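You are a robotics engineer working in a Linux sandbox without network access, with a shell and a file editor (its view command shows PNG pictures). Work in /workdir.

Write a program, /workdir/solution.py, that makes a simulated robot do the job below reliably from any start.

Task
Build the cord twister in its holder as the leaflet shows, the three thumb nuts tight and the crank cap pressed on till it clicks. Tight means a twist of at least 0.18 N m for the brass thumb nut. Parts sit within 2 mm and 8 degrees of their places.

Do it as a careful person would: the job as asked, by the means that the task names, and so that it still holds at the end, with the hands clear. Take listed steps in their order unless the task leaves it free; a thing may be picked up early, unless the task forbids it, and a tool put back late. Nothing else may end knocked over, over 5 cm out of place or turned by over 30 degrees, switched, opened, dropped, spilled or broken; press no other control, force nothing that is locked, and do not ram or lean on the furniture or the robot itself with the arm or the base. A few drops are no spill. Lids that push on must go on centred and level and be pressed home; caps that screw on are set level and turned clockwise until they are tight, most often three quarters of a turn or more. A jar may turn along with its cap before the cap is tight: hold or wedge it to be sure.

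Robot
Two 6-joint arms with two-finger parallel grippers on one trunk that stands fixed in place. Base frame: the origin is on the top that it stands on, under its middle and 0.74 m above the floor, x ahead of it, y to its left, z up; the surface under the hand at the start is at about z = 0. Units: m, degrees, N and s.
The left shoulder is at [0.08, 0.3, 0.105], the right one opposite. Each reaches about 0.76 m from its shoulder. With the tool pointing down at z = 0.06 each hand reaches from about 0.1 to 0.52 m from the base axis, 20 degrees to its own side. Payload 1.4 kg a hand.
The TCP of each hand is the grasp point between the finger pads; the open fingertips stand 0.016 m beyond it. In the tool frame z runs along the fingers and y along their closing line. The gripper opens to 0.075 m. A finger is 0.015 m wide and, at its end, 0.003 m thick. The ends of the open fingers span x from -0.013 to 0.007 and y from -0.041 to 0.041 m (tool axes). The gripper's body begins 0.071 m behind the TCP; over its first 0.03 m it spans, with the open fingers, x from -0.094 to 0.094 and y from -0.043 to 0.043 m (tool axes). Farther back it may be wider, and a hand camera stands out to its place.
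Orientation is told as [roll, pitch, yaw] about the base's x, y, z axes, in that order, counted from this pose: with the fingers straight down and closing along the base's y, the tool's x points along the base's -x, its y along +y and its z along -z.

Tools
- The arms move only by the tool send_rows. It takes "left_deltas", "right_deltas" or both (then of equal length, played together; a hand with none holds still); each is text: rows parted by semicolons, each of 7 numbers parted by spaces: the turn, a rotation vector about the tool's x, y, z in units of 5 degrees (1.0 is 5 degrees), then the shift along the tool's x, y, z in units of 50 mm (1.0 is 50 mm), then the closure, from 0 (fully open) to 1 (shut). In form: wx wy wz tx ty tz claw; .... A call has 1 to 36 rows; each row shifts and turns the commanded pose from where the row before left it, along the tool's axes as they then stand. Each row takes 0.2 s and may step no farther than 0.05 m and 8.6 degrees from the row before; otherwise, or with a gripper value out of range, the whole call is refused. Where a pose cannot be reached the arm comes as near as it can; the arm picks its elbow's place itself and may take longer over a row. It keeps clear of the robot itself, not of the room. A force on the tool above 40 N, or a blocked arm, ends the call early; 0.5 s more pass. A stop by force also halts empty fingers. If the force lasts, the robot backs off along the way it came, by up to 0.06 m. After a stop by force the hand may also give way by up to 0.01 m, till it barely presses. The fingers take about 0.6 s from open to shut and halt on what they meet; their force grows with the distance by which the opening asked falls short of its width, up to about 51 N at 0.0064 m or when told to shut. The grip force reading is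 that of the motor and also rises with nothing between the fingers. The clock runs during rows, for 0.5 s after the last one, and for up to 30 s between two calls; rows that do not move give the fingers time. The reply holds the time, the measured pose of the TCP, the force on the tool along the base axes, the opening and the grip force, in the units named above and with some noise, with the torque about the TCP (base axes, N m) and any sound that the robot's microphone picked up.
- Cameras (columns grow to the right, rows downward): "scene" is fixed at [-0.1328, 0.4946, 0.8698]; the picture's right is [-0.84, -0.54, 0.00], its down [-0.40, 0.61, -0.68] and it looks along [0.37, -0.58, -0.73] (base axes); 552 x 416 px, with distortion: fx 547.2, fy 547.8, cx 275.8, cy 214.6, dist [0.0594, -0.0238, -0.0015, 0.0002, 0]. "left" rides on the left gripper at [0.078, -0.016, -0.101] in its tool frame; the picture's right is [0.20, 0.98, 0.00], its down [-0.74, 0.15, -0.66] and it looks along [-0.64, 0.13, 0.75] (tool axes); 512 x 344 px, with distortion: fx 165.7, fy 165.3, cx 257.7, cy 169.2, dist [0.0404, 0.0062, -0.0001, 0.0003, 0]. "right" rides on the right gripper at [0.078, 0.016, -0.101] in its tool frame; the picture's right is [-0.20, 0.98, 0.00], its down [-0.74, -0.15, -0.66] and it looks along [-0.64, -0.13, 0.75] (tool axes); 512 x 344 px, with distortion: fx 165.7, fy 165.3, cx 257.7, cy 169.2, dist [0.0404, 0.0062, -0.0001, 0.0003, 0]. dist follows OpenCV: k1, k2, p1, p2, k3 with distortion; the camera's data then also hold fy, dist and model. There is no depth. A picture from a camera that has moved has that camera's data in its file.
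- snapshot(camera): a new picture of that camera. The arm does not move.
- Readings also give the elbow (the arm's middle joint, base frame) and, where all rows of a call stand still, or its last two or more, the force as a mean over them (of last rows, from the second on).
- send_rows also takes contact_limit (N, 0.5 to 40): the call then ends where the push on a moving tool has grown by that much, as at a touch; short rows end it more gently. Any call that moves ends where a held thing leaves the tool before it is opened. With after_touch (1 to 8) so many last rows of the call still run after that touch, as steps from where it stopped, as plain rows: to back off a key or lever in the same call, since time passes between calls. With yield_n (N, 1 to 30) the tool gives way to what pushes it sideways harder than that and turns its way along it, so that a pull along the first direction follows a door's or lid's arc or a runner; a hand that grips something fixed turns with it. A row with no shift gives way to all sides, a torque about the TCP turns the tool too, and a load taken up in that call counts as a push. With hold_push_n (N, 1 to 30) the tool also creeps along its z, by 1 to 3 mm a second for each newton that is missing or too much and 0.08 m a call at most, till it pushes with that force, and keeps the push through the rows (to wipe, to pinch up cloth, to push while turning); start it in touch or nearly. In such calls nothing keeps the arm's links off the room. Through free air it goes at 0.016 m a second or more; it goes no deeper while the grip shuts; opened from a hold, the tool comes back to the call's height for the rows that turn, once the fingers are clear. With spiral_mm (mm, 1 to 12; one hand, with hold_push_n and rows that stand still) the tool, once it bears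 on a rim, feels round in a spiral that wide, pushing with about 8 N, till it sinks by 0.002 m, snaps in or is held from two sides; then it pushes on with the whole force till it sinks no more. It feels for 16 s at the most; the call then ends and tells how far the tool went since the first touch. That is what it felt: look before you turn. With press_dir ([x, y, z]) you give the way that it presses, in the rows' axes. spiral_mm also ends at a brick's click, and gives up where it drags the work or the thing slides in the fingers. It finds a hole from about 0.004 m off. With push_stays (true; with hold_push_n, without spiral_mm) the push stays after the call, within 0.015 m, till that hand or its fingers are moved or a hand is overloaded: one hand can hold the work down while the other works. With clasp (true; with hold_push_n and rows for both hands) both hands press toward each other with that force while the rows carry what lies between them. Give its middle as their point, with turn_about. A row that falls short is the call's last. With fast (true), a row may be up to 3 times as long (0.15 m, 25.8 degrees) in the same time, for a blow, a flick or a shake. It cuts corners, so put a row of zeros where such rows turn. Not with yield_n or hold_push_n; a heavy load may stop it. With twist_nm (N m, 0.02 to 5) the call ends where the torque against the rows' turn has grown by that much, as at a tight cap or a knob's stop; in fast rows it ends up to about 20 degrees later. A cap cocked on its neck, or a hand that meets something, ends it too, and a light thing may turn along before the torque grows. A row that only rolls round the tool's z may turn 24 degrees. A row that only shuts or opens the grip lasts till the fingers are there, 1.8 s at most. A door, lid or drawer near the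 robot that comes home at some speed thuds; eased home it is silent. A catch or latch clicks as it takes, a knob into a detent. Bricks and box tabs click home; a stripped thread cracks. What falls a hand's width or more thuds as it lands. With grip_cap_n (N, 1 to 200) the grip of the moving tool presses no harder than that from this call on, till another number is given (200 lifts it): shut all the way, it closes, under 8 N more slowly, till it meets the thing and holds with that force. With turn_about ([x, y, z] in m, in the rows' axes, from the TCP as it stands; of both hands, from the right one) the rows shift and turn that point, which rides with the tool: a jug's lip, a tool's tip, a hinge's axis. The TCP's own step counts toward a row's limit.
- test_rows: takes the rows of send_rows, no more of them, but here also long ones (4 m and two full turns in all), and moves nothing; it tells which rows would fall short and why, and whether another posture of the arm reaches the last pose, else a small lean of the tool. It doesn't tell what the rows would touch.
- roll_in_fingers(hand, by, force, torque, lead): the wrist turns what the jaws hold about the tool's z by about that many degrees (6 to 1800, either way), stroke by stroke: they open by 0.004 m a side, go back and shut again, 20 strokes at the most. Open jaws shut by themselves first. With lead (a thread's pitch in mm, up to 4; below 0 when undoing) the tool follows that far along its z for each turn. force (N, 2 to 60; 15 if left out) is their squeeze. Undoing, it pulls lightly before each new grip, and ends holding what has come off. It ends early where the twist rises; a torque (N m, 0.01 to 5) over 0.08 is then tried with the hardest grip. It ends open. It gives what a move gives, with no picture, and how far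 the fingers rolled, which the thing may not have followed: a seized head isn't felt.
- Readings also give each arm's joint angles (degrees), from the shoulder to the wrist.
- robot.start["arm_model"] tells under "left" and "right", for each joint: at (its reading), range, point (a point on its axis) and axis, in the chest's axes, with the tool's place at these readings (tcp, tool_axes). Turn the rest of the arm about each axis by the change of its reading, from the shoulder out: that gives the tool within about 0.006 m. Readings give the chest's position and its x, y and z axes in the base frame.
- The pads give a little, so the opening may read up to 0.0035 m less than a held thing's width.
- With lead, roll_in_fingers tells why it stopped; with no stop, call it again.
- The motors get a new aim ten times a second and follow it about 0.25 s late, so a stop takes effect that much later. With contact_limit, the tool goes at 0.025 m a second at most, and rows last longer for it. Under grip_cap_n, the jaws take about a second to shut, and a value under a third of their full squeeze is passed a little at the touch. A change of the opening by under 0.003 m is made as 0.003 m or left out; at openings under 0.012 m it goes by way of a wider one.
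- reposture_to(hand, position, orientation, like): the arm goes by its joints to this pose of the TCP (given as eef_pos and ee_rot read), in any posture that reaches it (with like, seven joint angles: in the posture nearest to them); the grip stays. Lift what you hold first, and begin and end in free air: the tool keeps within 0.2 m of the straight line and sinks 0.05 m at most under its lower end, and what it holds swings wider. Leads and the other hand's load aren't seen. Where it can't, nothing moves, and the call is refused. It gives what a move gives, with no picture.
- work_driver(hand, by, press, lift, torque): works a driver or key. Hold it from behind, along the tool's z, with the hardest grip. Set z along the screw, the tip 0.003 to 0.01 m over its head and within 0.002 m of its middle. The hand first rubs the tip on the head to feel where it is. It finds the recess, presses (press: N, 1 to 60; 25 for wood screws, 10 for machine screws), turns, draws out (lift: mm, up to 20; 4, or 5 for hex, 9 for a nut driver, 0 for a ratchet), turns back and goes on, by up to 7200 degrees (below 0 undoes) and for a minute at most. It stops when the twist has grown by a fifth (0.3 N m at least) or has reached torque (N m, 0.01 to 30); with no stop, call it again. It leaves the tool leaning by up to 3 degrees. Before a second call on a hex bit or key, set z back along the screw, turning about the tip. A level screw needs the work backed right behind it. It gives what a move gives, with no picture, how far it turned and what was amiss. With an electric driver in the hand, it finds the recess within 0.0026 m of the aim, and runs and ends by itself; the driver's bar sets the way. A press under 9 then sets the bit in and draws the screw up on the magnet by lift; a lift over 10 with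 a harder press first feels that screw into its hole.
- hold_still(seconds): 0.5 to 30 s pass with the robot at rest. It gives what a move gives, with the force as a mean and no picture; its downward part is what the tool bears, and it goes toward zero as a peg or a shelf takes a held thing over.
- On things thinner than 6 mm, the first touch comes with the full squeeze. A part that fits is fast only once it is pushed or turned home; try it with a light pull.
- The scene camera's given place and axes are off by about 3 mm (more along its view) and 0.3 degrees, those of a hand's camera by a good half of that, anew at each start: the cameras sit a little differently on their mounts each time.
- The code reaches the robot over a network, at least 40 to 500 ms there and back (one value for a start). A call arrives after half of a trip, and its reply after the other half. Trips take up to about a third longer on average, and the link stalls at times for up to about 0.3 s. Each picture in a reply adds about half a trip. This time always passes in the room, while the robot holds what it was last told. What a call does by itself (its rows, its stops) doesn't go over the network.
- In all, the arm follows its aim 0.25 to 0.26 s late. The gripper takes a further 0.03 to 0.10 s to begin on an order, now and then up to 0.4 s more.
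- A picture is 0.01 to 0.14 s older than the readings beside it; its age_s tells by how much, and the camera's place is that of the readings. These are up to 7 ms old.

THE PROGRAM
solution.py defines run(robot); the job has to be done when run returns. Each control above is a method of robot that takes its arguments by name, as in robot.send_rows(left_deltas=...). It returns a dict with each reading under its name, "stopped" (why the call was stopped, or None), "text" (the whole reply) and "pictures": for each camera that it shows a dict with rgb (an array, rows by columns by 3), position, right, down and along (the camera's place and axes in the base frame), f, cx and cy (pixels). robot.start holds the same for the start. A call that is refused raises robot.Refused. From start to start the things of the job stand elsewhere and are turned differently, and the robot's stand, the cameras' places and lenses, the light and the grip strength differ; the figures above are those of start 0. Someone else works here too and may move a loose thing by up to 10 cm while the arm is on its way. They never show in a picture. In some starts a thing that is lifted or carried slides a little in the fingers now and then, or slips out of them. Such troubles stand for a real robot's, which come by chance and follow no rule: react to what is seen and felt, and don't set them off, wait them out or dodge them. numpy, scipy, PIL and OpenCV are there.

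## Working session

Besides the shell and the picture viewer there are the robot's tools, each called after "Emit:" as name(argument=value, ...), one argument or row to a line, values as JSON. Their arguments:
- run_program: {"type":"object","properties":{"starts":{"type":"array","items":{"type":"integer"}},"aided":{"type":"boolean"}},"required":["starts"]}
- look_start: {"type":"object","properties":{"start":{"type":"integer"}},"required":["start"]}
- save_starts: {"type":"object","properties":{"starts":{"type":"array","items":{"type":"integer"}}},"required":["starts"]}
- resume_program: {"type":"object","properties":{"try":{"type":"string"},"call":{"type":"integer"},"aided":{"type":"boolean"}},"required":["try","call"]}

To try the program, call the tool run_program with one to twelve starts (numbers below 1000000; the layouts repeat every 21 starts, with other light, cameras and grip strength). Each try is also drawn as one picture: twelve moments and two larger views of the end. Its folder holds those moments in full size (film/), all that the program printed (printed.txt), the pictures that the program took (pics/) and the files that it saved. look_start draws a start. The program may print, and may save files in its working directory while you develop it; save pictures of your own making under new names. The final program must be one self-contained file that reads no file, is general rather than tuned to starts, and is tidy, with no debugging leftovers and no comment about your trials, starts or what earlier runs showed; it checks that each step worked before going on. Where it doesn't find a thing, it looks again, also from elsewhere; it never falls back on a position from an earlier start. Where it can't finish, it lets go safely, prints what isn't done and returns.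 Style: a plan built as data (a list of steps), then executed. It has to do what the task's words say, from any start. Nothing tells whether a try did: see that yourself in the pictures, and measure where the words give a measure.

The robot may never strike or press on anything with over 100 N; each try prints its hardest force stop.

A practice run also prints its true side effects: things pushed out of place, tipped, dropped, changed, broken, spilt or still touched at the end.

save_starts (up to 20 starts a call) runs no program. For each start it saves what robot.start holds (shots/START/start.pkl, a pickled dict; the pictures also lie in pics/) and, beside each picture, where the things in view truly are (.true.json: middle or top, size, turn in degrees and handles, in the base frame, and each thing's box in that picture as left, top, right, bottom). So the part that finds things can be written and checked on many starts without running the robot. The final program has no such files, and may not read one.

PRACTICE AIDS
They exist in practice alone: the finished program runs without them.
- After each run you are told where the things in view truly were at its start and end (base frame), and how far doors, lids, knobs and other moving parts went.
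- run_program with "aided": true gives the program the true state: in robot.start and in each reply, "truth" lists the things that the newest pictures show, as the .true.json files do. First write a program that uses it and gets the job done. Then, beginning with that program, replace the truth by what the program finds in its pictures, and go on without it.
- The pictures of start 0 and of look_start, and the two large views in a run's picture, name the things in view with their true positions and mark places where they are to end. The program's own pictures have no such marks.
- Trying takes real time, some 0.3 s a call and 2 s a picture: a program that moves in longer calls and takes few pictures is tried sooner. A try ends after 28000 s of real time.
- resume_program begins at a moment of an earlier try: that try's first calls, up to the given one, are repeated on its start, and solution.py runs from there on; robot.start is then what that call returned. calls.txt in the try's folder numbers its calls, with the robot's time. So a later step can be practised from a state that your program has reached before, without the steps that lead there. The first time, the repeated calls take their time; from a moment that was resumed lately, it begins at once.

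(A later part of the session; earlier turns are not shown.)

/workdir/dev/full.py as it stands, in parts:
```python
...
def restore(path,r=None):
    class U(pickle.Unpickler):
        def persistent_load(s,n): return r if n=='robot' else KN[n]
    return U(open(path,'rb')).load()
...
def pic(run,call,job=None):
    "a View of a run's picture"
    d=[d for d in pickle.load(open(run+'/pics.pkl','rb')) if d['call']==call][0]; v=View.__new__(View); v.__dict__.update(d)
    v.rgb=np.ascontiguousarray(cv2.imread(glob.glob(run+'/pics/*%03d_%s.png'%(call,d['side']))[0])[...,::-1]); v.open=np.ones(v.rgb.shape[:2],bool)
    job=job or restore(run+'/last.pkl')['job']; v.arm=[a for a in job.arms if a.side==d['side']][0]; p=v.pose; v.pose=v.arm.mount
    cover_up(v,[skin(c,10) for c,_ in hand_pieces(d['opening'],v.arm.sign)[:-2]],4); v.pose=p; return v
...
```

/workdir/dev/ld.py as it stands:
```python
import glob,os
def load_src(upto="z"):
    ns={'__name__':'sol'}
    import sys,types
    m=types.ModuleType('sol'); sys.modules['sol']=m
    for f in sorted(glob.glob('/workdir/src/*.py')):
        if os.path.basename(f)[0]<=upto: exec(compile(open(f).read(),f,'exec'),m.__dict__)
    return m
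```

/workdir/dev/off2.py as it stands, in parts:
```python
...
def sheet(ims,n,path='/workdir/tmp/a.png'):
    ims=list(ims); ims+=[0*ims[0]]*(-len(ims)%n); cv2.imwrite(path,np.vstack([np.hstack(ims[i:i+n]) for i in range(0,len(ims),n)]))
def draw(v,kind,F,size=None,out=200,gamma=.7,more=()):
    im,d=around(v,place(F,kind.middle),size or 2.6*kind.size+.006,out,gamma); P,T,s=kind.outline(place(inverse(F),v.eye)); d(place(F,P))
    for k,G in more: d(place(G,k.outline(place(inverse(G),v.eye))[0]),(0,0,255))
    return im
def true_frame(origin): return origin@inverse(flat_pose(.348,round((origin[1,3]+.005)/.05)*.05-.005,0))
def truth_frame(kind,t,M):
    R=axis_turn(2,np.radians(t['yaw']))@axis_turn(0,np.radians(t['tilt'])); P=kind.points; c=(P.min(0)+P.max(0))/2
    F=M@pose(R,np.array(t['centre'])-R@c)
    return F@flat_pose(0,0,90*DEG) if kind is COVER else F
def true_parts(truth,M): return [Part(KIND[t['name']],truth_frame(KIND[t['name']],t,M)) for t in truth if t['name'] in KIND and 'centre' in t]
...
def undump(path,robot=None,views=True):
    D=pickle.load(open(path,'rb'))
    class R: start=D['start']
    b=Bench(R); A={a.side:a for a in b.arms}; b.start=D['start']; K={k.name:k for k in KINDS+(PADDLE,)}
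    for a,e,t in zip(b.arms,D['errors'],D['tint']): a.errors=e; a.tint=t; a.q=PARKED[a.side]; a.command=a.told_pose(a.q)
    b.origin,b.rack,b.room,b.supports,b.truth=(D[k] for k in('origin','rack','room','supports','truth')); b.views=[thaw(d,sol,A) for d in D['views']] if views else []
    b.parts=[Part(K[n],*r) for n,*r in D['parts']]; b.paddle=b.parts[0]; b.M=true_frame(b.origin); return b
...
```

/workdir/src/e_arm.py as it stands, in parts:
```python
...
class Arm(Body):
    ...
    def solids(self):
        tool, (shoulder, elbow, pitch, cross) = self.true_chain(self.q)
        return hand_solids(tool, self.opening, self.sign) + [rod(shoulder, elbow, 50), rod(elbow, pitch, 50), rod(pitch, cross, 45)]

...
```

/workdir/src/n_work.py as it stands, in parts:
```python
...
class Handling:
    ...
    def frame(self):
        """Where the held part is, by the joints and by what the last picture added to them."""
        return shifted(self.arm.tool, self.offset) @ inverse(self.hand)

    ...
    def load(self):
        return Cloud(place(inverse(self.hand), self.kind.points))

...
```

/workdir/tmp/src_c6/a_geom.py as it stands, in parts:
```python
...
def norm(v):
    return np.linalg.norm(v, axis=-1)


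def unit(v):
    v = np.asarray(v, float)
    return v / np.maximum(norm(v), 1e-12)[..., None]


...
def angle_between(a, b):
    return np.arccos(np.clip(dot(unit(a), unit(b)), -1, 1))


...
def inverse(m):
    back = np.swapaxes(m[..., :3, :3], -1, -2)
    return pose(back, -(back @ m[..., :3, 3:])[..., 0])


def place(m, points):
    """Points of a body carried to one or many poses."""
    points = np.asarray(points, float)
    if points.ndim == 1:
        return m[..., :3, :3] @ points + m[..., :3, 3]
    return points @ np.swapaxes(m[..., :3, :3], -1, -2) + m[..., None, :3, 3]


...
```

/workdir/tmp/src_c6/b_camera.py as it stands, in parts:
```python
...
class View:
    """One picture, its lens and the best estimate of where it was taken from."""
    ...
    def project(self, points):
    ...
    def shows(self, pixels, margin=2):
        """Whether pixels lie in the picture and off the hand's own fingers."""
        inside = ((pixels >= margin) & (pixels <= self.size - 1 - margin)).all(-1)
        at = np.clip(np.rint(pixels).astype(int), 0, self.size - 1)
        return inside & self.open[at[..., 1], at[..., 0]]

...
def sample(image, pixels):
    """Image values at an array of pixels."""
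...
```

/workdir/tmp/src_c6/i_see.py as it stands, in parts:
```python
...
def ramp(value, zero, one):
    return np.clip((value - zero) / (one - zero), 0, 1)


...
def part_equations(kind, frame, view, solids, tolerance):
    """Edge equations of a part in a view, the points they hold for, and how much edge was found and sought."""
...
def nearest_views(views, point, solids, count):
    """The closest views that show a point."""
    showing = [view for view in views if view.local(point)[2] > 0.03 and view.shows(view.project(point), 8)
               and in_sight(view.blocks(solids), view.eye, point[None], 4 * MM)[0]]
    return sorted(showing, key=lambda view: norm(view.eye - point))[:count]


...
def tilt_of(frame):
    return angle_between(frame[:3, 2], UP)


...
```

```bash
cd /workdir; cat src/k_plan.py src/m_bench.py
```

```text
# ---------------------------------------------------------------- choosing a grasp

APPROACH = 35 * MM
LET_GO = 6 * MM
SPARE_OPENINGS = np.array([14, 8, 5]) * MM
RELAY_RISE = 15 * MM
NUT_OPENING = 36 * MM


@dataclass
class Move:
    """How one arm takes a part and where it brings it. The ways are offsets from the tool's poses."""

    arm: Arm
    part: Part
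    grip: Grip
    hand: np.ndarray
    cost: float
    start: np.ndarray
    opening: float
    way_in: np.ndarray
    way_up: np.ndarray
    goal: np.ndarray
    way_out: np.ndarray


def spins(count):
    return pose(axis_turn(2, np.arange(count) * 2 * math.pi / count))


@functools.lru_cache(maxsize=None)
def pinches(kind):
    """Ways to pinch a kind of part: the tool in its frame, the grips, and costs. Round parts are pinched along their y."""
    found = []
    for grip in kind.grips:
        leans = np.arange(-180, 180, 7.5) if kind.round else np.arange(-45, 46, 7.5)
        heights = np.linspace(*grip.z, 3 + int(np.ptp(grip.z) / 16))
        lean, height, depth = (column.ravel() for column in np.meshgrid(np.radians(leans), heights, (5, 9, 12, 14)))
        rotations = axis_turn(1, lean) @ TOOL_DOWN
        hands = pose(rotations, (height[:, None] * UP - rotations[..., 2] * depth[:, None]) * MM)
        x, _, z = np.moveaxis(place(inverse(hands), np.linspace(*grip.z, 40)[:, None] * UP * MM), -1, 0) / MM
        contact = ((z < 15) & (z > -8) & (x < 5.5) & (x > -5 - (16 - z) / 3)).mean(1) * np.ptp(grip.z)
        costs = grip.dislike + 0.3 * ramp(contact, 14, 7) + 3 * ramp(contact, 6, 3) ** 2
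        if grip.lean is not None:
            costs += np.abs(lean / DEG - grip.lean) / 8
        for spin in spins(1 if kind.round else 2 if grip.flat else 18):
            spun = shifted(spin @ hands, grip.x * MM * EX)
            good = (contact > 3) & (hand_cloud(round(grip.width + 3), 1).clearance(spun, kind.solids(WORLD)) > 0.9 * MM)
            found.append((spun[good], np.full(good.sum(), grip), costs[good]))
    return joined(found)


def like_frames(kind, frame, count=24):
    """All frames in which a part would look as it does in this one."""
    if not kind.round:
        return frame[None]
    axis = frame[:3, 2]
    level = unit(np.cross(UP, axis) + 1e-6 * unit(np.cross(axis, frame[:3, 0])))
    frames = pose(np.stack([np.cross(level, axis), level, axis], 1), frame[:3, 3]) @ spins(count)
    return np.concatenate([frames, frames @ pose(TOOL_DOWN, kind.height * UP)]) if kind.either_way_up else frames


def tightness(room):
    """The cost of passing something closely."""
    return np.where(room > 0.6 * MM, 4 * ramp(room, 3.5 * MM, 0.6 * MM) ** 2 + 0.5 * ramp(room, 8 * MM, 0), np.inf)


def awkwardness(arm, tools):
    """The cost of tool poses for an arm: leaning, stretching, nearing the joints' limits, and a flat line of sight."""
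    q = arm.joints(tools)
    slack = arm.slack(q)
    cost = (1.5 * ramp(slack, 9 * DEG, 2 * DEG) ** 2 + ramp(q[..., 2], 65 * DEG, 25 * DEG) + 0.2 * ramp(np.abs(q[..., 4]), 0, 60 * DEG)
            + 0.6 * (1 + tools[..., 2, 2]) + 2 * ramp(tools[..., 2, :3] @ arm.told_mount[:3, 3], 85 * MM, 10 * MM))
    return np.where(slack > 2 * DEG, cost, np.inf)


def clearest_way(arm, tool, ways, solids, opening, load=None):
    """Of straight ways from a tool pose, the one of least cost, and that cost."""
    shares = np.array([0.15, 0.3, 0.5, 0.75, 1])[:, None]
    q = arm.joints(shifted(tool, np.array(ways)[:, None] * shares))
    room = arm.clearance(np.nan_to_num(q), solids, opening).reshape(len(ways), -1)
    costs = tightness(room.min(1)) + 2 * ramp(room[:, -1], 12 * MM, 0) + np.where(arm.slack(q).min(1) > DEG, 0, np.inf)
    if load:
        room = load.clearance(shifted(tool, np.array([0 * UP, *ways])[:, None] * shares), solids).reshape(-1, len(shares))
        costs += 3 * ramp(room[1:].min(1), min(room[0, 0], 0), min(room[0, 0], 0) - 3 * MM) + ramp(room[1:, -1], 8 * MM, 0)
    return ways[costs.argmin()], costs.min()


class Holds:
    """The costs for an arm of each pinch at each of some frames: to take a part there or, given a rise, to bring it there.

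    The costs start as lower bounds. Only the promising ones are checked, first for room, then for ways in and out.
    """

    def __init__(self, arm, kind, frames, solids, rise=None, sweep=0, choices=None):
        self.arm, self.kind, self.frames, self.solids, self.rise = arm, kind, frames, solids, rise
        self.hands, self.grips, costs = choices or pinches(kind)
        tilts = frames[:, 2] @ self.hands
        corners = np.concatenate([corners.reshape(-1, 3) for corners, _ in hand_pieces(0.02, arm.sign)])
        self.over_table = tightness((tilts[..., :3] @ corners.T).min(-1) + tilts[..., 3])
        pinch, frame = np.nonzero((tilts[..., 2] < -0.3) & (self.over_table < np.inf))
        tools = frames[frame] @ self.hands[pinch]
        own = awkwardness(arm, tools)
        own = own / 2 + costs[pinch] if rise is None else np.maximum(own, awkwardness(arm, shifted(tools, rise * UP)))
        if sweep:
            turns = pose(axis_turn(2, np.outer((1, -1), np.linspace(0, sweep, 5))))[:, :, None]
            own = np.maximum(own, awkwardness(arm, shifted(frames[frame] @ turns @ self.hands[pinch], rise * UP / 2)).max(1).min(0))
        self.costs = np.full(tilts.shape[:2], np.inf)
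        self.costs[pinch, frame] = own + self.over_table[pinch, frame]
        self.openings, self.ways = np.zeros(self.costs.shape), {}

    def shun(self, failures):
        """Makes tool poses near those of failed grasps dearer."""
        for failed in failures:
            near = inverse(failed) @ self.frames @ self.hands[:, None]
            self.costs += 2.5 * (norm(near[..., :3, 3]) < 25 * MM) * (np.trace(near[..., :3, :3], axis1=-2, axis2=-1) > 2.8)

    def check_room(self, pinch, frame):
        q = self.arm.joints(self.frames[frame] @ self.hands[pinch])
        openings = self.grips[pinch[0]].width * MM + (SPARE_OPENINGS if self.rise is None else np.array([LET_GO]))
        costs = np.array([tightness(self.arm.clearance(q, self.solids, opening)) + extra for opening, extra in zip(openings, (0, 0.6, 2))])
        self.costs[pinch, frame] += costs.min(0) - self.over_table[pinch, frame]
        self.openings[pinch, frame] = openings[costs.argmin(0)]

    def check_ways(self, pinch, frame):
        arm, tool, width = self.arm, self.frames[frame] @ self.hands[pinch], self.grips[pinch].width * MM
        backs = [APPROACH * unit(share * UP - (1 - share) * tool[:3, 2]) for share in (0, 0.5, 1)]
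        with_part = np.concatenate([self.solids, self.kind.solids(self.frames[frame])])
        empty, first = clearest_way(arm, tool, backs + [0.6 * way for way in backs], with_part, self.openings[pinch, frame])
        if self.rise is None:
            load, lifts = Cloud(place(inverse(self.hands[pinch]), self.kind.points)), [0.7 * way for way in backs[::-1]]
            sunk = self.kind.points[signed_distance(self.solids, place(self.frames[frame], self.kind.points)).min(1) < -2.5 * MM]
            if len(sunk) and self.frames[frame][2, 2] > 0.9:
                lifts = [(sunk[:, 2].max() + 20 * MM) * UP]
            laden, second = clearest_way(arm, tool, lifts, self.solids, width, load)
        else:
            laden, second = clearest_way(arm, tool, [self.rise * UP], self.solids, width)
        self.ways[pinch, frame] = empty, laden
        self.costs[pinch, frame] += (first + second) / 2 - 0.5

    def best(self, other):
        """The best pinch and frame together with the holds at the move's other end; None if that took more checking."""
        total = self.costs + other.costs.min(1, keepdims=True)
        best = np.unravel_index(total.argmin(), total.shape)
        if best in self.ways or total[best] == np.inf:
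            return best
        if self.openings[best]:
            self.check_ways(*best)
        else:
            total[(self.openings > 0) | (self.grips != self.grips[best[0]])[:, None]] = np.inf
            self.check_room(*np.unravel_index(np.argsort(total, None, "stable")[:min(64, np.isfinite(total).sum())], total.shape))
        return None


def least_cost(take, bring):
    return (take.costs.min(1) + bring.costs.min(1)).min()


def best_move(part, takes, brings, limit=np.inf):
    """The cheapest move, given each arm's holds at both ends; None if there is none under the limit."""
    for _ in range(300):
        take, bring = min(zip(takes, brings), key=lambda ends: least_cost(*ends))
        if least_cost(take, bring) >= limit:
            return None
        first = take.best(bring)
        last = first and bring.best(take)
        if last and first[0] == last[0]:
            return Move(take.arm, part, take.grips[first[0]], take.hands[first[0]], least_cost(take, bring), take.frames[first[1]],
                        take.openings[first], *take.ways[first], bring.frames[last[1]], bring.ways[last][0])
    return None


class Planner:
    """Finds moves for one part among the things on the bench."""

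    def __init__(self, bench, part, solids=None):
        self.bench, self.part, self.kind = bench, part, part.kind
        self.solids = bench.solids(part) if solids is None else solids
        self.takes = self.holds(like_frames(part.kind, part.frame))
        for holds in self.takes:
            holds.shun(bench.failed_grasps)

    def holds(self, frames, rise=None, sweep=0):
        return [Holds(arm, self.kind, frames, self.solids, rise, sweep) for arm in self.bench.free_arms]

    def pick_up(self):
        return best_move(self.part, self.takes, self.takes)

    def towards(self, seat, at_once=True):
        """The next move that takes the part towards a seat, and whether it ends there.

        Where no single grasp serves well, the part is first put down elsewhere, turned so that the next grasp does.
        """
        part, takes = self.part, self.takes
        seats = self.holds(seat.frames(self.bench.origin), seat.rise * MM, seat.sweep * DEG)
        best = best_move(part, takes, seats) if at_once else None
        direct, limit = True, best.cost - 2.5 if best else np.inf
        if limit < 1.5:
            return best, direct
        stops = [[self.holds(like_frames(self.kind, frame, 8 if abs(frame[2, 2]) > 0.9 else 2), rise) for rise in (RELAY_RISE, None)]
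                 for frame in self.bench.resting_places(part)]

        def onward(stop):
            return min(min(map(least_cost, stop[1], seats)), 9 + 2 * min(np.sort(holds.costs.min(1))[:60].clip(0, 5).mean() for holds in stop[1]))

        for _ in range(min(25, len(stops))):
            bounds = [min(map(least_cost, takes, stop[0])) + onward(stop) for stop in stops]
            if min(bounds) >= limit - 0.3:
                break
            stop = stops.pop(np.argmin(bounds))
            move = best_move(part, takes, stop[0], limit - onward(stop))
            if move:
                best_move(part, stop[1], seats, limit - move.cost)
                if move.cost + onward(stop) < limit:
                    best, direct, limit = move, False, move.cost + onward(stop)
        return best, direct


def widest_stroke(arm, part, solids):
    """How an arm can best turn a nut on its stud: the move that begins a stroke, and the stroke's angle."""
    best, frames = (None, 0), part.frame @ spins(72)
    for lean in (-13, -6, -20, 0):
        rotation = axis_turn(1, lean * DEG) @ TOOL_DOWN
        hand = pose(rotation, (11 * UP - 8 * rotation[:, 2]) * MM)
        q = arm.joints(shifted(frames @ hand, np.array([0, 20])[:, None, None] * MM * UP))
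        free = (arm.slack(q).min(0) > 5 * DEG) & (arm.clearance(np.nan_to_num(q[0]), solids, NUT_OPENING) > MM)
        runs, count = ndimage.label(np.tile(free, 2))
        for run in (np.flatnonzero(runs == k + 1) for k in range(count)):
            angle = (len(run) - 1) // 6 * 30 * DEG
            if angle > best[1]:
                start = frames[run[len(run) // 2 + round(angle / DEG / 10)] % 72]
                best = Move(arm, part, NUT.grips[0], hand, 0, start, NUT_OPENING, 20 * MM * UP, None, start, 20 * MM * UP), angle
    return best


# ---------------------------------------------------------------- the bench

PARKED = {"right": np.radians((-45, -40, 118, 50, 0, 0)), "left": np.radians((45, -40, 118, 50, 0, 0))}
SURVEY = {
    "right": ((-14, -24, 116, 80, 8, 46), (-26, 10, 88, 78, -10, 100), (-66, -24, 116, 72, 8, 98),
              (22, -2, 106, 48, -6, 110), (46, 30, 64, 78, -14, 112), (56, -26, 116, 72, 2, -56),
              (46, 34, 52, 80, 8, -12), (-24, -8, 118, 82, 34, -74), (-58, 38, 58, 70, 40, -80),
              (-40, 24, 74, 78, 20, -90), (-8, 16, 76, 80, -4, -112), (-22, 14, 80, 82, -4, -50),
              (-4, -18, 112, 78, -8, -40)),
    "left": ((-70, 46, 34, 82, 6, -82), (-64, -32, 120, 70, 2, 62), (-34, 10, 84, 82, 10, 114),
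             (-28, 40, 56, 76, -42, 108), (-56, -20, 112, 74, -2, 24), (-30, 8, 88, 74, -4, -18),
             (-40, -8, 106, 74, 10, -58), (-28, 14, 84, 70, 16, -104), (-34, 4, 102, 40, 10, -108),
             (-52, 38, 58, 76, 32, -114), (-80, 24, 68, 82, 0, -94))}


SURE, LIKELY, FAINT = 0.64, 0.47, 0.3


class Bench:
    """The two arms and all that is known of what stands on the table."""

    def __init__(self, robot):
        self.arms = [Arm(robot, side) for side in ("right", "left")]
        self.random = np.random.default_rng(0)
        self.origin, self.paddle, self.rack = WORLD, None, None
        self.room, self.supports, self.parts, self.views = [], [TABLE], [], []
        self.failed_grasps, self.lost_at = [], None

    def other(self, arm):
        return self.arms[arm is self.arms[0]]

    @property
    def free_arms(self):
        return [arm for arm in self.arms if not arm.held]

    def loose(self, kind=None):
        return [part for part in self.parts if not part.seated and part.kind in ((kind,) if kind else KINDS)]

    def missing(self):
        return [kind for kind in KINDS if sum(part.kind is kind for part in self.parts) < kind.count]

    def solids(self, without=None):
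        """All that stands on the table, with the arms that hold something; without a given part and the arm that holds it."""
        things = [part.solids for part in self.parts if part is not without]
        things += [arm.solids() for arm in self.arms if arm.held and arm.held is not without]
        return np.array(sum(things, self.room + self.supports))

    def obstacles(self, arm):
        """What an arm must keep clear of; while parts are missing, also the space that they might take."""
        unknown = [block(WORLD, (0, 900), (-900, 900), (0, 45))] if self.missing() else []
        if DRIVE in self.missing() or PINION in self.missing():
            unknown.append(block(self.origin, (-200, 200), (80, 480), (0, 90)))
        return np.array([*self.solids(arm.held), *unknown])

    def park(self, arm):
        if not arm.held and arm.effort(PARKED[arm.side]) > 0.15:
            arm.travel(PARKED[arm.side], np.r_[self.obstacles(arm), self.other(arm).solids()])

    def go(self, arm, q, load=None, rest=1):
        """Moves an arm to joint positions, with the other one out of its way."""
        self.park(self.other(arm))
        arm.travel(q, np.r_[self.obstacles(arm), self.other(arm).solids()], load, rest)

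    def look(self, arm):
        view = arm.look()
        view.arm_solids = np.array(self.other(arm).solids())
        return view

    def look_at(self, target, distance, elevations, unlike=(), along=None, arms=None):
        """Takes a picture of a point: from a side other than those of the given views, or along an axis."""
        choices = []
        for arm in arms or self.free_arms:
            q, eyes = arm.viewpoints(target, (distance, distance + 0.09), elevations)
            sights = unit(eyes - target)
            cost = 0.25 * arm.effort(q) + 8 * norm(eyes - target) + 0.6 * (arm.effort(PARKED[arm.side]) < 0.1)
            cost += sum(3 * ramp(angle_between(sights, view.eye - target), 70 * DEG, 0) ** 2 for view in unlike)
            cost += 0 if along is None else 5 * (1 - np.abs(sights @ along))
            solids = self.obstacles(arm)
            hiding = self.solids()[signed_distance(self.solids(), target) > 3 * MM]
            for some in np.array_split(np.argsort(cost), 1 + len(cost) // 32):
                clear = [k for k in some[arm.clearance(q[some], solids) > 14 * MM] if in_sight(hiding, eyes[k], target[None], 6 * MM)[0]]
                if clear:
                    choices.append((cost[clear[0]], arm, q[clear[0]]))
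                    break
        if not choices:
            return []
        _, arm, q = min(choices, key=lambda choice: choice[0])
        self.go(arm, q, rest=2)
        return [self.look(arm)]

    def survey(self):
        """Looks over the table with both hands, finds the paddle and the boards, and learns where the arms truly are."""
        for arm in self.arms:
            arm.follow([arm.q - (0, 14 * DEG, 0, 0, 0, 0), PARKED[arm.side]])
        for arm in self.arms:
            for q in np.radians(SURVEY[arm.side]):
                arm.follow([q], rest=2)
                self.views.append(self.look(arm))
            arm.follow([PARKED[arm.side]])
        self.find_origin()
        for arm in self.arms:
            close = []
            for elevations in ((55, 85), (35, 55), (25, 40), (45, 70), (25, 45)):
                close += self.look_at(place(self.origin, DECK * MM * UP), 0.11, elevations, close, arms=[arm])
            self.views += close
        self.anchor(Survey(self.arms, self.views), (2, 1.5, 1, 0.7, 0.6, 0.5, 0.4))
        self.find_boards()

    def find_origin(self):
        survey = Survey(self.arms, self.views)
        survey.adjust((8, 6, 4, 3, 2, 1.5, 1, 0.7))
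        self.origin, match = find_paddle(self.views)
        if match < 0.5:
            raise Unfinished("the paddle was not found in its holder")
        survey.carry(pose(position=-self.origin[2, 3] * UP))
        self.origin[2, 3] = 0
        for tolerances in ((3, 2, 2), (1.5, 1), (1, 0.7)):
            self.anchor(survey, tolerances)
        self.room, self.supports = room_solids(self.origin), [TABLE] + holder_solids(self.origin)

    def anchor(self, survey, tolerances):
        """Ties the views to the paddle's edges, then turns the whole solution so that the arms' feet are where they belong."""
        solids = PADDLE.solids(self.origin)
        survey.adjust(tolerances, lambda view, tolerance: paddle_equations(view, self.origin, solids, tolerance))
        right, left = (arm.foot + arm.errors[6:9] for arm in self.arms)
        motion = pose(position=BASE_X * EX) @ inverse(flat_pose(*(right + left)[:2] / 2, math.atan2(right[0] - left[0], left[1] - right[1])))
        survey.carry(motion)
        self.origin = motion @ self.origin
        self.paddle = Part(PADDLE, self.origin, seated=True)
        self.parts = [self.paddle]

    def find_boards(self):
        """Learns each camera's colour cast from the grey table, and finds the loose boards beside the holder."""
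        ground = level_grid((0.12, 0.2), (-0.35, 0.2), 6 * MM).reshape(-1, 3)
        for arm in self.arms:
            shown = [(view, view.project(ground[view.local(ground)[:, 2] > 0])) for view in self.views if view.arm is arm]
            colours = np.concatenate([sample(view.rgb, pixels[view.shows(pixels)]) for view, pixels in shown])
            arm.tint = np.median(colours / colours[:, 1:2].clip(1), 0)
        self.room, self.supports = room_solids(self.origin), [TABLE] + holder_solids(self.origin)
        for kind in (TRAY, RACK):
            views = nearest_views(self.views, place(self.origin, kind.heart + 0.06 * UP), self.solids(), 12)
            self.rack = fit_edges(kind, self.origin, views, self.solids(), (8, 8, 6, 4, 3, 2, 1.5, 1), spread((20, 20, 0.05), (0.05, 0.05, 8)))[0]
            self.supports += kind.solids(self.rack)

    def admit(self, part):
        """Takes a found part into stock, unless it is known already or there are enough better ones of its kind."""
        alike = [other for other in self.parts if other.kind.lead.colour == part.kind.lead.colour]
        if part.score > FAINT and all(signed_distance(other.solids, part.heart).min() > MM for other in alike):
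            self.parts.append(part)
            if sum(other.kind is part.kind for other in self.parts) > part.kind.count:
                self.parts.remove(min(self.loose(part.kind), key=lambda other: other.score))

    def search(self, views):
        """Finds missing parts in some views, and looks closely at the doubtful finds."""
        def wanted():
            return {kind.lead.colour for kind in self.missing() + [part.kind for part in self.loose() if part.score < LIKELY]}

        bearers = self.supports + [solid for part in self.parts if part.seated for solid in part.solids]
        for vote, colour, point in colour_leads(views, lying_places(self.origin, self.solids(), bearers), sorted(wanted()), self.solids()):
            if colour in wanted() and vote > 0.2 and all(signed_distance(part.solids, point).min() > 4 * MM for part in self.parts):
                self.admit(identify(colour, point, views, self.solids()))
        for part in sorted(self.loose(), key=lambda part: part.heart[1]):
            if part.score < LIKELY:
                self.inspect(part, views)

    def inspect(self, part, views=()):
        """Looks at a part from close by and recognises it anew. Gives what was found, if anything."""
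        self.parts.remove(part)
        close, found, self.lost_at = [], part, part.heart
        for heights in (((55, 88), (30, 55)), ((25, 45), (40, 70))):
            for elevations in heights:
                along = found.frame[:3, 2] if found.kind is CAP and elevations is heights[0] else None
                close += self.look_at(part.heart, 0.09 + 1.2 * part.kind.size, (25, 88) if along is not None else elevations, close, along)
            found = identify(part.kind.lead.colour, part.heart, [*close, *views], self.solids())
            if found.score > SURE or found.score < FAINT / 2:
                break
        found.inspected = True
        if found.score > (FAINT + LIKELY) / 2:
            found.score = max(found.score, LIKELY)
            self.admit(found)
        return found if found in self.parts else None

    def seek(self, kinds):
        """Looks again for missing parts: where one was last seen, low under the paddle, then all over the table."""
        middle = place(self.origin, 18 * MM * UP)
        near = middle if self.lost_at is None else self.lost_at * (1, 1, 0) + 30 * MM * UP
        spots = place(self.origin, level_grid((-0.19, 0.2), (-0.29, 0.33), 0.15, 20 * MM)).reshape(-1, 3)
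        stations = [(middle, 0.13, (12, 30))] + [(spot, 0.17, (35, 85)) for spot in sorted(spots, key=lambda spot: norm(spot - near))]
        for target, distance, elevations in [(near + 0.06 * UP, 0.15, (40, 88))] * (self.lost_at is not None) + stations:
            if not set(kinds) & set(self.missing()):
                break
            views = []
            for _ in range(3 + (target is middle)):
                views += self.look_at(target, distance, elevations, views)
            self.search(views)

    def resting_places(self, part, more_tilts=(), count=260):
        """Frames in which a part could be put down: on free table or, if small, on the rack's high step."""
        kind, random, solids = part.kind, self.random, self.solids(part)
        tilts = [tilt for tilt in kind.rests if tilt < 180 or part.frame[2, 2] < -0.7] + [90] * (90 in kind.rests) + list(more_tilts)
        turns = axis_turn(2, random.uniform(0, 2 * math.pi, count)) @ axis_turn(1, np.radians(random.choice(tilts, count)))
        spots = place(self.origin, random.uniform((-0.22, -0.28, 0), (-0.13, 0.32, 0), (count, 3)))
        if kind.size < 0.02:
            spots[::3] = place(self.rack, random.choice(RACK_SPOTS, len(spots[::3])) * MM)
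        frames = pose(turns, spots - turns @ kind.middle)
        frames[:, 2, 3] += spots[:, 2] - place(frames, kind.points)[..., 2].min(1)
        around = signed_distance(solids, place(frames, kind.middle))
        around[signed_distance(solids, spots - MM * UP) < 0] = np.inf
        return frames[around.min(1) > kind.size + 12 * MM]
```

```bash
cd /workdir; cat dev/last.sh dev/show.py dev/rec.py dev/off2.py; cat solution.py; grep -n "STEP s11" runs/039_start35/out.txt; sed -n '/STEP s11/,$p' runs/039_start35/out.txt | cut -c1-200
```

```text
d=$(ls -d /workdir/runs/* | tail -1); echo $d; python - "$d" ${1:-260} <<'P'
import re,sys
t=open(sys.argv[1]+'/out.txt').read()
t=re.sub(r'\n(?! *\d+ +\d+\.\d )',' ',t); t=re.sub(r' +',' ',t).replace('[ ','[').replace(' ]',']').replace('np.float64','')
for l in t.split('\n'): print(l.strip()[:int(sys.argv[2])])
P
cp $d/shots.png /workdir/tmp/a.png 2>/dev/null
import re,sys
t=open(sys.argv[1]+'/out.txt').read()
t=re.sub(r'\n(?! *\d+ +\d+\.\d )',' ',t); t=re.sub(r' +',' ',t).replace('[ ','[').replace(' ]',']').replace('np.float64','')
for l in t.split('\n'): print(l.strip()[:int(sys.argv[2])])
"""Dev recorder: wraps the robot, logs calls to out.txt, keeps truth."""
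import sys,pickle,time,traceback,copy,numpy as np
sys.path.insert(0,'/workdir/dev')
class Rec:
    def __init__(s,robot):
        s.r=robot; s.start=robot.start; s.Refused=robot.Refused; s.f=open('out.txt','w',buffering=1); s.n=0; s.truth=robot.start.get('truth'); s.t=0; s.calls=[]
    def log(s,*a): print('%4d %6.1f'%(s.n,s.t),*a,file=s.f)
    def __getattr__(s,name):
        def call(**kw):
            r=getattr(s.r,name)(**kw); s.n+=1; s.t=r.get('t',s.t)
            if r.get('truth'): s.truth=r['truth']
            ex=[l for l in r['text'].split('\n') if not l.startswith(('t:','left_','right_','chest','right joints','left joints','taken'))]
            if ex or r['stopped']: s.log('   !',name,{k:v for k,v in kw.items() if 'deltas' not in k},r['stopped'],ex)
            s.calls.append((s.n,name,kw,{k:v for k,v in r.items() if k not in('pictures','truth')}))
            return r
        return call
def freeze(v):
    d={k:x for k,x in v.__dict__.items() if k not in('arm','rgb','open')}; d['side']=v.arm.side if v.arm else None
    import cv2; d['png']=cv2.imencode('.png',v.rgb)[1]; d['open']=np.packbits(v.open); return d
def thaw(d,sol,arms=None):
    import cv2; v=sol.View.__new__(sol.View); v.__dict__.update({k:x for k,x in d.items() if k!='png'}); v.rgb=cv2.imdecode(d['png'],1)
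    v.open=np.unpackbits(d['open']).reshape(v.rgb.shape[:2]).astype(bool); v.arm=arms and arms[d['side']]; return v
"offline benches from saved surveys"
import sys,os,glob;sys.path.insert(0,'/workdir/dev')
import ld;sol=ld.load_src();from sol import *
from rec import *
np.set_printoptions(precision=2,suppress=True,linewidth=200)
U6=np.array([MM]*3+[DEG]*3)
NAMES=('brass bush','pinion spindle','spacer','drive gear','gear cover','twister crank','brass thumb nut','crank cap'); KIND=dict(zip(NAMES,(BUSH,PINION,SPACER,DRIVE,COVER,CRANK,NUT,CAP)))
def zoom(v,k,box=None,gamma=1):
    x0,y0,x1,y1=box or (0,0,*v.size)
    M=np.array([[k,0,-k*x0],[0,k,-k*y0]],float); im=cv2.warpAffine(v.rgb[...,::-1],M,(int((x1-x0)*k),int((y1-y0)*k)),flags=cv2.INTER_CUBIC)
    if gamma!=1: im=(255*(im/255.)**gamma).astype(np.uint8)
    def dots(P,c=(0,255,0),r=0):
        for p in (v.project(P)-[x0,y0])*k: cv2.circle(im,(int(round(p[0])),int(round(p[1]))),r,c,-1)
    return im,dots
def around(v,p,size,out=300,gamma=1):
    c=v.project(p); h=size/2*v.focal[0]/v.local(p)[2]
    return zoom(v,(out+.01)/(2*h),(c[0]-h,c[1]-h,c[0]+h,c[1]+h),gamma)
def sheet(ims,n,path='/workdir/tmp/a.png'):
    ims=list(ims); ims+=[0*ims[0]]*(-len(ims)%n); cv2.imwrite(path,np.vstack([np.hstack(ims[i:i+n]) for i in range(0,len(ims),n)]))
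def draw(v,kind,F,size=None,out=200,gamma=.7,more=()):
    im,d=around(v,place(F,kind.middle),size or 2.6*kind.size+.006,out,gamma); P,T,s=kind.outline(place(inverse(F),v.eye)); d(place(F,P))
    for k,G in more: d(place(G,k.outline(place(inverse(G),v.eye))[0]),(0,0,255))
    return im
def true_frame(origin): return origin@inverse(flat_pose(.348,round((origin[1,3]+.005)/.05)*.05-.005,0))
def truth_frame(kind,t,M):
    R=axis_turn(2,np.radians(t['yaw']))@axis_turn(0,np.radians(t['tilt'])); P=kind.points; c=(P.min(0)+P.max(0))/2
    F=M@pose(R,np.array(t['centre'])-R@c)
    return F@flat_pose(0,0,90*DEG) if kind is COVER else F
def true_parts(truth,M): return [Part(KIND[t['name']],truth_frame(KIND[t['name']],t,M)) for t in truth if t['name'] in KIND and 'centre' in t]
def dump(b,path):
    pickle.dump(dict(start=b.start,errors=[a.errors for a in b.arms],tint=[a.tint for a in b.arms],origin=b.origin,rack=b.rack,room=b.room,supports=b.supports,
        views=[freeze(v) for v in b.views],parts=[(p.kind.name,p.frame,p.score,p.seated,p.inspected) for p in b.parts],truth=b.truth),open(path,'wb'))
def undump(path,robot=None,views=True):
    D=pickle.load(open(path,'rb'))
    class R: start=D['start']
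    b=Bench(R); A={a.side:a for a in b.arms}; b.start=D['start']; K={k.name:k for k in KINDS+(PADDLE,)}
    for a,e,t in zip(b.arms,D['errors'],D['tint']): a.errors=e; a.tint=t; a.q=PARKED[a.side]; a.command=a.told_pose(a.q)
    b.origin,b.rack,b.room,b.supports,b.truth=(D[k] for k in('origin','rack','room','supports','truth')); b.views=[thaw(d,sol,A) for d in D['views']] if views else []
    b.parts=[Part(K[n],*r) for n,*r in D['parts']]; b.paddle=b.parts[0]; b.M=true_frame(b.origin); return b
def convert(run):
    D=pickle.load(open('/workdir/runs/'+run+'/data.pkl','rb'))
    class R: start=D['start']
    b=Bench(R); A={a.side:a for a in b.arms}; V=[thaw(d,sol,A) for d in D['views']]; b.start={k:v for k,v in D['start'].items() if k!='pictures'}
    for v in V: v.pose=v.arm.camera(v.q); v.arm_solids=np.zeros((0,16)); v.__dict__.pop('white',None)
    b.views=V[:24]; b.find_origin(); b.views=V
    for v in V[24:]: v.pose=v.arm.camera(v.q)
    b.anchor(Survey(b.arms,b.views),(2,1.5,1,.7,.6,.5,.4)); b.find_boards()
    b.truth=list({(t['name'],tuple(np.round(np.array(t['centre'])/.003))):t for v in V for t in getattr(v,'truth',None) or [] if 'centre' in t}.values())
    dump(b,'/workdir/tmp/bench_%s.pkl'%run.split('start')[1])
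import sys;sys.path.insert(0,'/workdir/dev')
from full import *
run=runner()
112: 338  656.3 STEP s11 drive gear cpu162
 338  656.3 STEP s11 drive gear cpu162
 340  660.0   phase pinion 9.0 0.68
 340  660.0   phase pinion -1.5 0.89
 340  660.0   phase pinion -13.4 0.90
 349  675.5 grasp ov0.89 open11.9 f55 [-1.6  0.6  0. ]
 349  675.5 TROUBLE drive gear: out of the right arm's reach
 353  680.8   phase pinion 8.2 0.84
 353  680.8   phase pinion -1.9 0.91
 353  680.8   phase pinion -13.3 0.88
 361  695.0 grasp ov0.89 open12.2 f55 [ 0.5 -2.6  0. ]
 362  696.6   sweep 0 14 None 14.1 [-0.7 -1.1  2.4] tw 0.01 op12.2
 363  697.4   sweep 14 14 None 14.4 [-0.3 -1.2  2.1] tw 0.01 op12.2
 368  704.8   phase pinion 7.8 0.90
 368  704.8   phase pinion 11.0 0.74
 368  704.8   phase pinion -13.3 0.84
 376  718.4 grasp ov0.89 open11.9 f55 [-2.  -0.1  0. ]
 377  719.5   sweep 0 -7 None -6.7 [-0.9  0.3  1.1] tw 0.05 op11.9
 378  720.3   sweep -7 -7 None -7.4 [-1.   0.1  1.1] tw 0.04 op11.9
 383  726.2   phase pinion 7.7 0.86
 383  726.2   phase pinion 11.1 0.83
 383  726.2   phase pinion 9.7 0.87
 387  735.6 inspect drive[ 75 227  24] t0 s0.72 -> drive[ 76 226  24] t1 s0.66 T[ 0.3  0.3 -1.8] t0 3s
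 387  735.6 PLAN drive[ 76 226  24] t1 s0.66 left c0.1 g10 o24 [-17.  -0.  52.] leans 23 22 to [ 0  0 51] t0 direct 0s
 396  752.9 grasp ov0.90 open8.6 f55 [-2.8 -1.2  0.1]
 397  754.6 HOME h397
 400  764.3 measure [-2.1 -0.3  2.9 -0.1  0.2 -0. ] sd [0.7 0.4 1.5] off [-0.2  0.5 -0.3] T[-1.   0.4 -5.3] t1 0s
 401  764.3   phase drive 5.8 0.44
 403  766.9   miss [-1.6 -0.4  9.3] T[-0.4  1.4 -5.7] t1
 405  768.0   miss [-0.4 -0.2 13. ] T[-0.2  0.7 -6. ] t1
 407  770.3   miss [-3.1  2.4  3.9] T[-0.3  1.  -6.1] t2
 409  772.8   miss [-0.9 -0.2  3.3] T[-0.4  0.9 -5.7] t1
 410  777.4   stir [0. 3. 1.] [-1.8 -0.  -5. ]
 411  777.4   miss [-0.6  0.6 -5.5] T[ 0.2  1.3 -5.5] t2
 415  781.0 confirm ov0.90 T[0.1 1.  0. ] t0
 415  781.0 TROUBLE drive gear: a drive gear was not seen in its seat
 415  781.0 TROUBLE drive gear: the pinions' teeth could not be aligned
 415  781.0 TROUBLE drive gear: the pinions' teeth could not be aligned
 415  781.0 TROUBLE drive gear: the pinions' teeth could not be aligned
 415  781.0 TROUBLE drive gear: the pinions' teeth could not be aligned
 415  781.0 TROUBLE drive gear: the pinions' teeth could not be aligned
 415  781.0 TROUBLE drive gear: the pinions' teeth could not be aligned
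 415  781.0 FAILED it went wrong too often
 415  781.0 END False cpu191
```

```bash
cd /workdir; export OMP_NUM_THREADS=1 OPENBLAS_NUM_THREADS=1; cat > tmp/t60.py <<'E'
import sys;sys.path.insert(0,'/workdir/dev')
from full import *
run='runs/039_start35'; job=restore(run+'/last.pkl')['job']; M=true_frame(job.origin)
ims=[]
for c in (385,387,392,400,405,415):
    try: v=pic(run,c,job)
    except IndexError: print('no',c); continue
    t=[t for t in v.truth if t['name']=='drive gear'][0]; print(c,t)
    F=truth_frame(DRIVE,t,M); ims.append(draw(v,DRIVE,F,size=.11,out=420))
sheet(ims,3)
print([d['call'] for d in pickle.load(open(run+'/pics.pkl','rb'))][-15:])
E
python tmp/t60.py
```

```text
385 {'name': 'drive gear', 'centre': [0.424, 0.171, 0.044], 'size': [0.052, 0.052, 0.08], 'yaw': -95.0, 'tilt': 0, 'foot_top_z': [0.004, 0.084]}
no 387
no 392
no 400
no 405
no 415
[355, 368, 371, 383, 385, 387, 391, 400, 401, 403, 405, 407, 409, 411, 415]
```

```bash
cd /workdir; ls runs/039_start35/pics | tail -12; ls runs/039_start35/pics | wc -l; ls runs/039_start35; tail -5 runs/039_start35/calls.txt | cut -c1-150
```

```text
448_left.json
448_left.png
450_left.json
450_left.png
452_left.json
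452_left.png
454_left.json
454_left.png
456_left.json
456_left.png
460_left.json
460_left.png
276
calls.pkl
calls.txt
film
film.png
h118.pkl
h142.pkl
h195.pkl
h254.pkl
h282.pkl
h397.pkl
h95.pkl
last.pkl
out.txt
pics
pics.pkl
printed.txt
s0.pkl
s1.pkl
s10.pkl
s11.pkl
s2.pkl
s3.pkl
s4.pkl
s5.pkl
s6.pkl
s7.pkl
s8.pkl
s9.pkl
shots.png
solution.py
views.pkl
411 777.4 s snapshot
412 778.5 s send_rows
413 779.4 s send_rows
414 781.0 s send_rows
415 781.1 s snapshot
```

```bash
cd /workdir; export OMP_NUM_THREADS=1 OPENBLAS_NUM_THREADS=1; python - <<'E'
import re
s=open('dev/full.py').read()
s=s.replace("""    d=[d for d in pickle.load(open(run+'/pics.pkl','rb')) if d['call']==call][0]; v=View.__new__(View); v.__dict__.update(d)
    v.rgb=np.ascontiguousarray(cv2.imread(glob.glob(run+'/pics/*%03d_%s.png'%(call,d['side']))[0])[...,::-1])""","""    L=pickle.load(open(run+'/pics.pkl','rb')); k=[d['call'] for d in L].index(call); d=L[k]; v=View.__new__(View); v.__dict__.update(d)
    files=sorted(glob.glob(run+'/pics/*.png'),key=lambda f:int(os.path.basename(f).split('_')[0]))
    v.rgb=np.ascontiguousarray(cv2.imread(files[k-len(L)])[...,::-1])""")
open('dev/full.py','w').write(s)
E
python tmp/t60.py
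```

```text
385 {'name': 'drive gear', 'centre': [0.424, 0.171, 0.044], 'size': [0.052, 0.052, 0.08], 'yaw': -95.0, 'tilt': 0, 'foot_top_z': [0.004, 0.084]}
387 {'name': 'drive gear', 'centre': [0.424, 0.171, 0.044], 'size': [0.052, 0.052, 0.08], 'yaw': -95.0, 'tilt': 0, 'foot_top_z': [0.004, 0.084]}Traceback (most recent call last):
  File "/workdir/tmp/t60.py", line 6, in <module>
    try: v=pic(run,c,job)
           ~~~^^^^^^^^^^^
  File "/workdir/dev/full.py", line 73, in pic
    L=pickle.load(open(run+'/pics.pkl','rb')); k=[d['call'] for d in L].index(call); d=L[k]; v=View.__new__(View); v.__dict__.update(d)
                                                 ~~~~~~~~~~~~~~~~~~~~~~~~~~~~^^^^^^
ValueError: 392 is not in list
```

View /workdir/tmp/a.png

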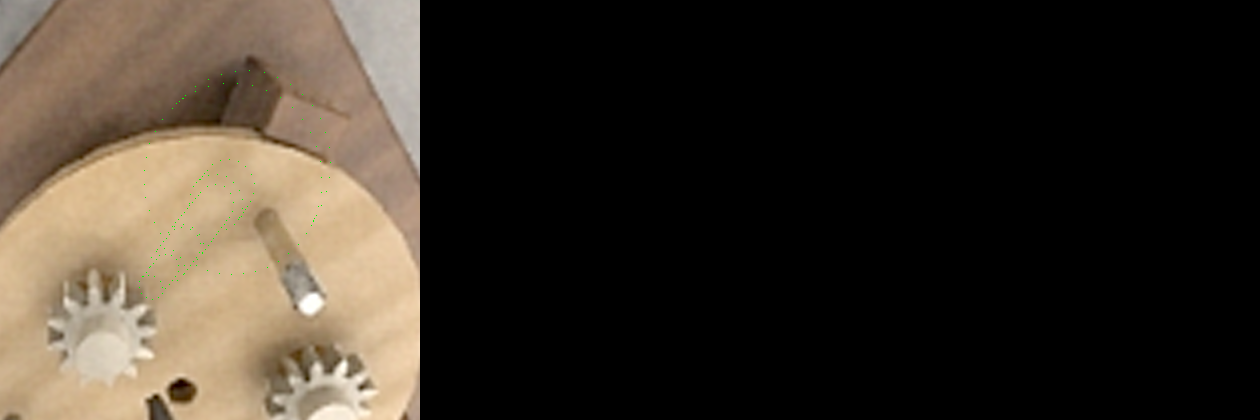

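```bash
cd /workdir; export OMP_NUM_THREADS=1 OPENBLAS_NUM_THREADS=1; sed -i 's/392/391/' tmp/t60.py; sed -i 's/for p in (v.project(P)-\[x0,y0\])\*k: cv2.circle(im,(int(round(p\[0\])),int(round(p\[1\]))),r,c,-1)/for p in (v.project(P)-[x0,y0])*k: cv2.circle(im,(int(round(p[0])),int(round(p[1]))),r or int(im.shape[0]>300),c,-1)/' dev/off2.py; python tmp/t60.py | cut -c1-150
```

```text
385 {'name': 'drive gear', 'centre': [0.424, 0.171, 0.044], 'size': [0.052, 0.052, 0.08], 'yaw': -95.0, 'tilt': 0, 'foot_top_z': [0.004, 0.084]}
387 {'name': 'drive gear', 'centre': [0.424, 0.171, 0.044], 'size': [0.052, 0.052, 0.08], 'yaw': -95.0, 'tilt': 0, 'foot_top_z': [0.004, 0.084]}
391 {'name': 'drive gear', 'centre': [0.424, 0.171, 0.044], 'size': [0.052, 0.052, 0.08], 'yaw': -95.0, 'tilt': 0, 'foot_top_z': [0.004, 0.084]}
400 {'name': 'drive gear', 'centre': [0.348, -0.055, 0.128], 'size': [0.052, 0.052, 0.08], 'yaw': 36.0, 'tilt': 1, 'foot_top_z': [0.088, 0.169]}
405 {'name': 'drive gear', 'centre': [0.348, -0.056, 0.11], 'size': [0.052, 0.052, 0.08], 'yaw': 33.0, 'tilt': 1, 'foot_top_z': [0.069, 0.15]}
415 {'name': 'drive gear', 'centre': [0.348, -0.056, 0.091], 'size': [0.052, 0.052, 0.08], 'yaw': 33.0, 'tilt': 0, 'foot_top_z': [0.051, 0.131]}
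[355, 368, 371, 383, 385, 387, 391, 400, 401, 403, 405, 407, 409, 411, 415]
```

View /workdir/tmp/a.png

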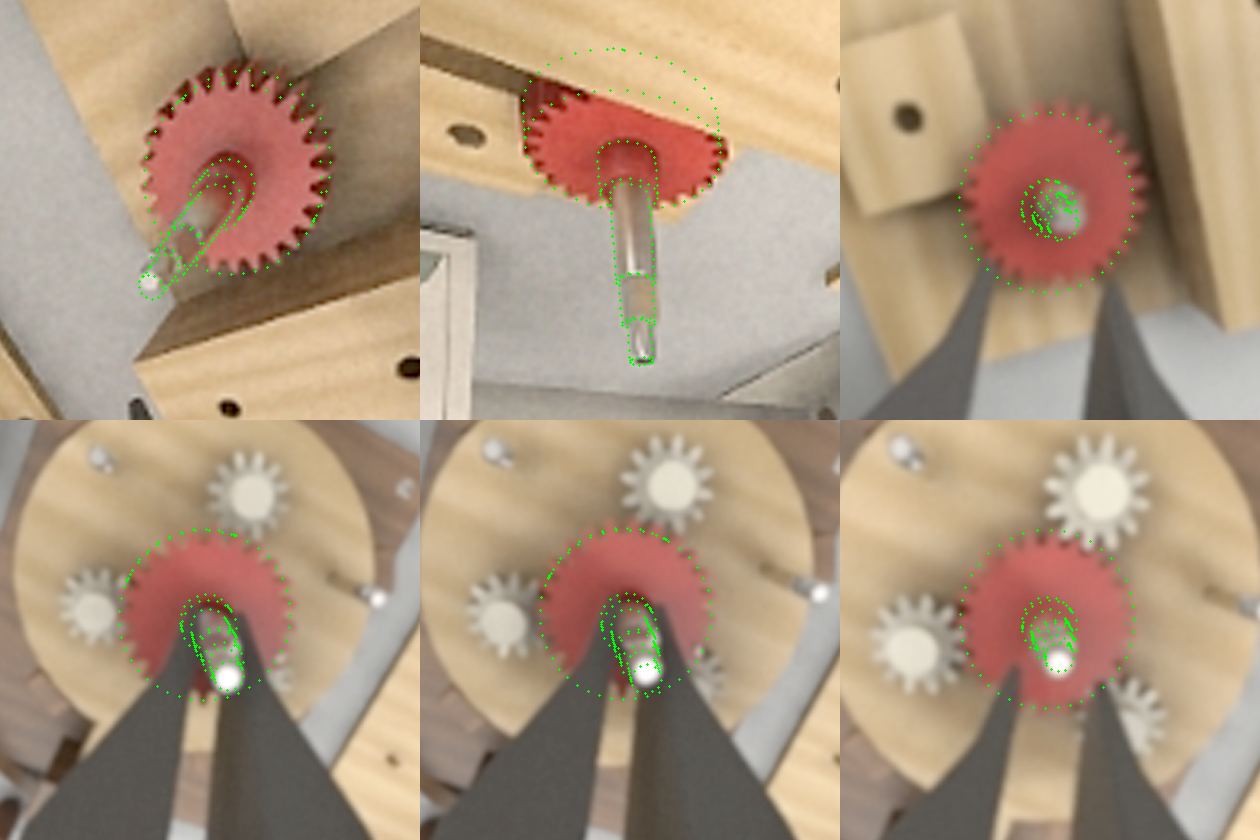

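```bash
cd /workdir; export OMP_NUM_THREADS=1 OPENBLAS_NUM_THREADS=1; cp -r src tmp/src_c7; cat > tmp/t61.py <<'E'
import sys;sys.path.insert(0,'/workdir/dev')
from full import *
np.set_printoptions(precision=2)
run='runs/039_start35'; job=restore(run+'/last.pkl')['job']; M=true_frame(job.origin)
cases=[]
for c in (385,387,391,400,401,403,405,407,409,411,415):
    v=pic(run,c,job); t=[t for t in v.truth if t['name']=='drive gear'][0]; cases.append((str(c),v,truth_frame(DRIVE,t,M),np.array(job.room+job.supports)))
for n in (2,3,9,10,11,12,13,14):
    b=undump('tmp/bench_%d.pkl'%n); p=[p for p in true_parts(b.truth,b.M) if p.kind is DRIVE][0]
    if tilt_of(p.frame)>.1: continue
    for v in nearest_views(b.views,p.heart,b.solids(),3): cases.append(('b%d'%n,v,p.frame,b.solids()))
def te(kind, frame, view, points, tangents, outward):
    sight, radial = points - place(inverse(frame), view.eye), unit(points * (1, 1, 0))
    normals = unit(np.cross(sight, tangents)) * outward[:, None]
    smear = np.ptp(kind.lead.z) * np.abs(dot(sight, np.cross(UP, radial))) / (np.abs(sight[:, 2]) + 1e-6)
    inset = (2.4 * np.clip(1 - smear / 4.5, 0.2, 1) - 1.5) * dot(radial, normals)
    pixels = view.project(place(frame, points[:, None] + normals[:, None] * np.arange(-4, 4.1, 0.8)[:, None] * MM))
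    rgb=sample(view.rgb, pixels); warm=np.log((rgb[...,0]+4)/(rgb[...,1]+4))
    outer=warm[:,-2:].mean(1,keepdims=True); inner=max(np.median(warm[:,:2]),.6)
    like=ramp(warm,np.minimum(outer,.4),inner)
    misses = (like.mean(1) - 0.5) * 8.8 + inset
    support = view.shows(pixels).all(1) * np.clip(like[:, :2].mean(1) - like[:, -2:].mean(1), 0.05, 1)
    weight = np.sqrt(support) / 0.9
    return normals @ frame[:3, :3].T / MM * weight[:, None], misses * weight, support / (1 + (misses / 3) ** 2)
old=sol.teeth_equations
for n,v,F,S in cases:
    out=[]
    for f in (old,te):
        rec=[]
        def g(*a): o=f(*a); rec.append(o); return o
        sol.teeth_equations=g; part_equations(DRIVE,F,v,S,1)
        if not rec: continue
        rows,m,_=rec[0]; A=np.c_[rows,norm(rows)]; x=np.linalg.solve(A.T@A+np.diag([1e6]*3+[1]),A.T@m); out.append(x[3]/MM)
    print(n,v.arm.side,'d%.0f'%(norm(v.eye-place(F,DRIVE.heart))/MM),'el%.0f'%(90-angle_between(v.eye-place(F,DRIVE.heart),UP)/DEG),np.array(out))
E
python tmp/t61.py
```

```text
385 right d210 el63 [-0.94 -0.59]
387 right d205 el34 [ 0.5  -0.74]
391 left d191 el85 [1.04 0.23]
400 left d158 el78 [-1.77 -0.87]
401 left d158 el78 [-1.79 -0.87]
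403 left d158 el78 [-1.42 -0.72]
405 left d158 el78 [-1.44 -0.94]
407 left d158 el77 [-1.23 -0.76]
409 left d158 el77 [-1.2  -0.72]
411 left d158 el77 [-1.72 -0.85]
415 left d188 el83 [-0.63 -0.09]
b2 left d258 el79 [-0.18 -0.54]
b2 left d331 el41 [ 0.56 -1.16]
b2 left d332 el44 [ 0.63 -1.12]
b3 left d238 el73 [-0.36 -0.98]
b3 left d274 el72 [-1.7  -0.83]
b3 right d275 el55 [-0.12 -1.22]
b9 right d207 el35 [ 0.18 -0.93]
b9 right d238 el39 [ 0.42 -0.82]
b9 right d248 el31 [ 0.05 -0.84]
b10 left d277 el69 [-1.1  -0.72]
b10 left d284 el53 [-0.07 -1.4 ]
b10 right d299 el54 [-0.51 -1.17]
b11 left d277 el68 [ 0.01 -1.08]
b11 left d377 el36 [ 0.66 -1.36]
b11 left d378 el38 [ 0.9 -1.2]
b12 left d248 el72 [-0.33 -1.09]
b12 left d271 el66 [-0.96 -0.83]
b12 left d283 el64 [-0.19 -1.16]
b13 right d194 el37 [-0.19 -1.16]
b13 left d213 el35 [ 0.35 -0.73]
b13 right d226 el32 [ 0.07 -1.04]
b14 left d241 el80 [0.81 0.06]
b14 left d269 el71 [ 0.26 -0.51]
b14 left d282 el50 [ 0.86 -1.  ]
```

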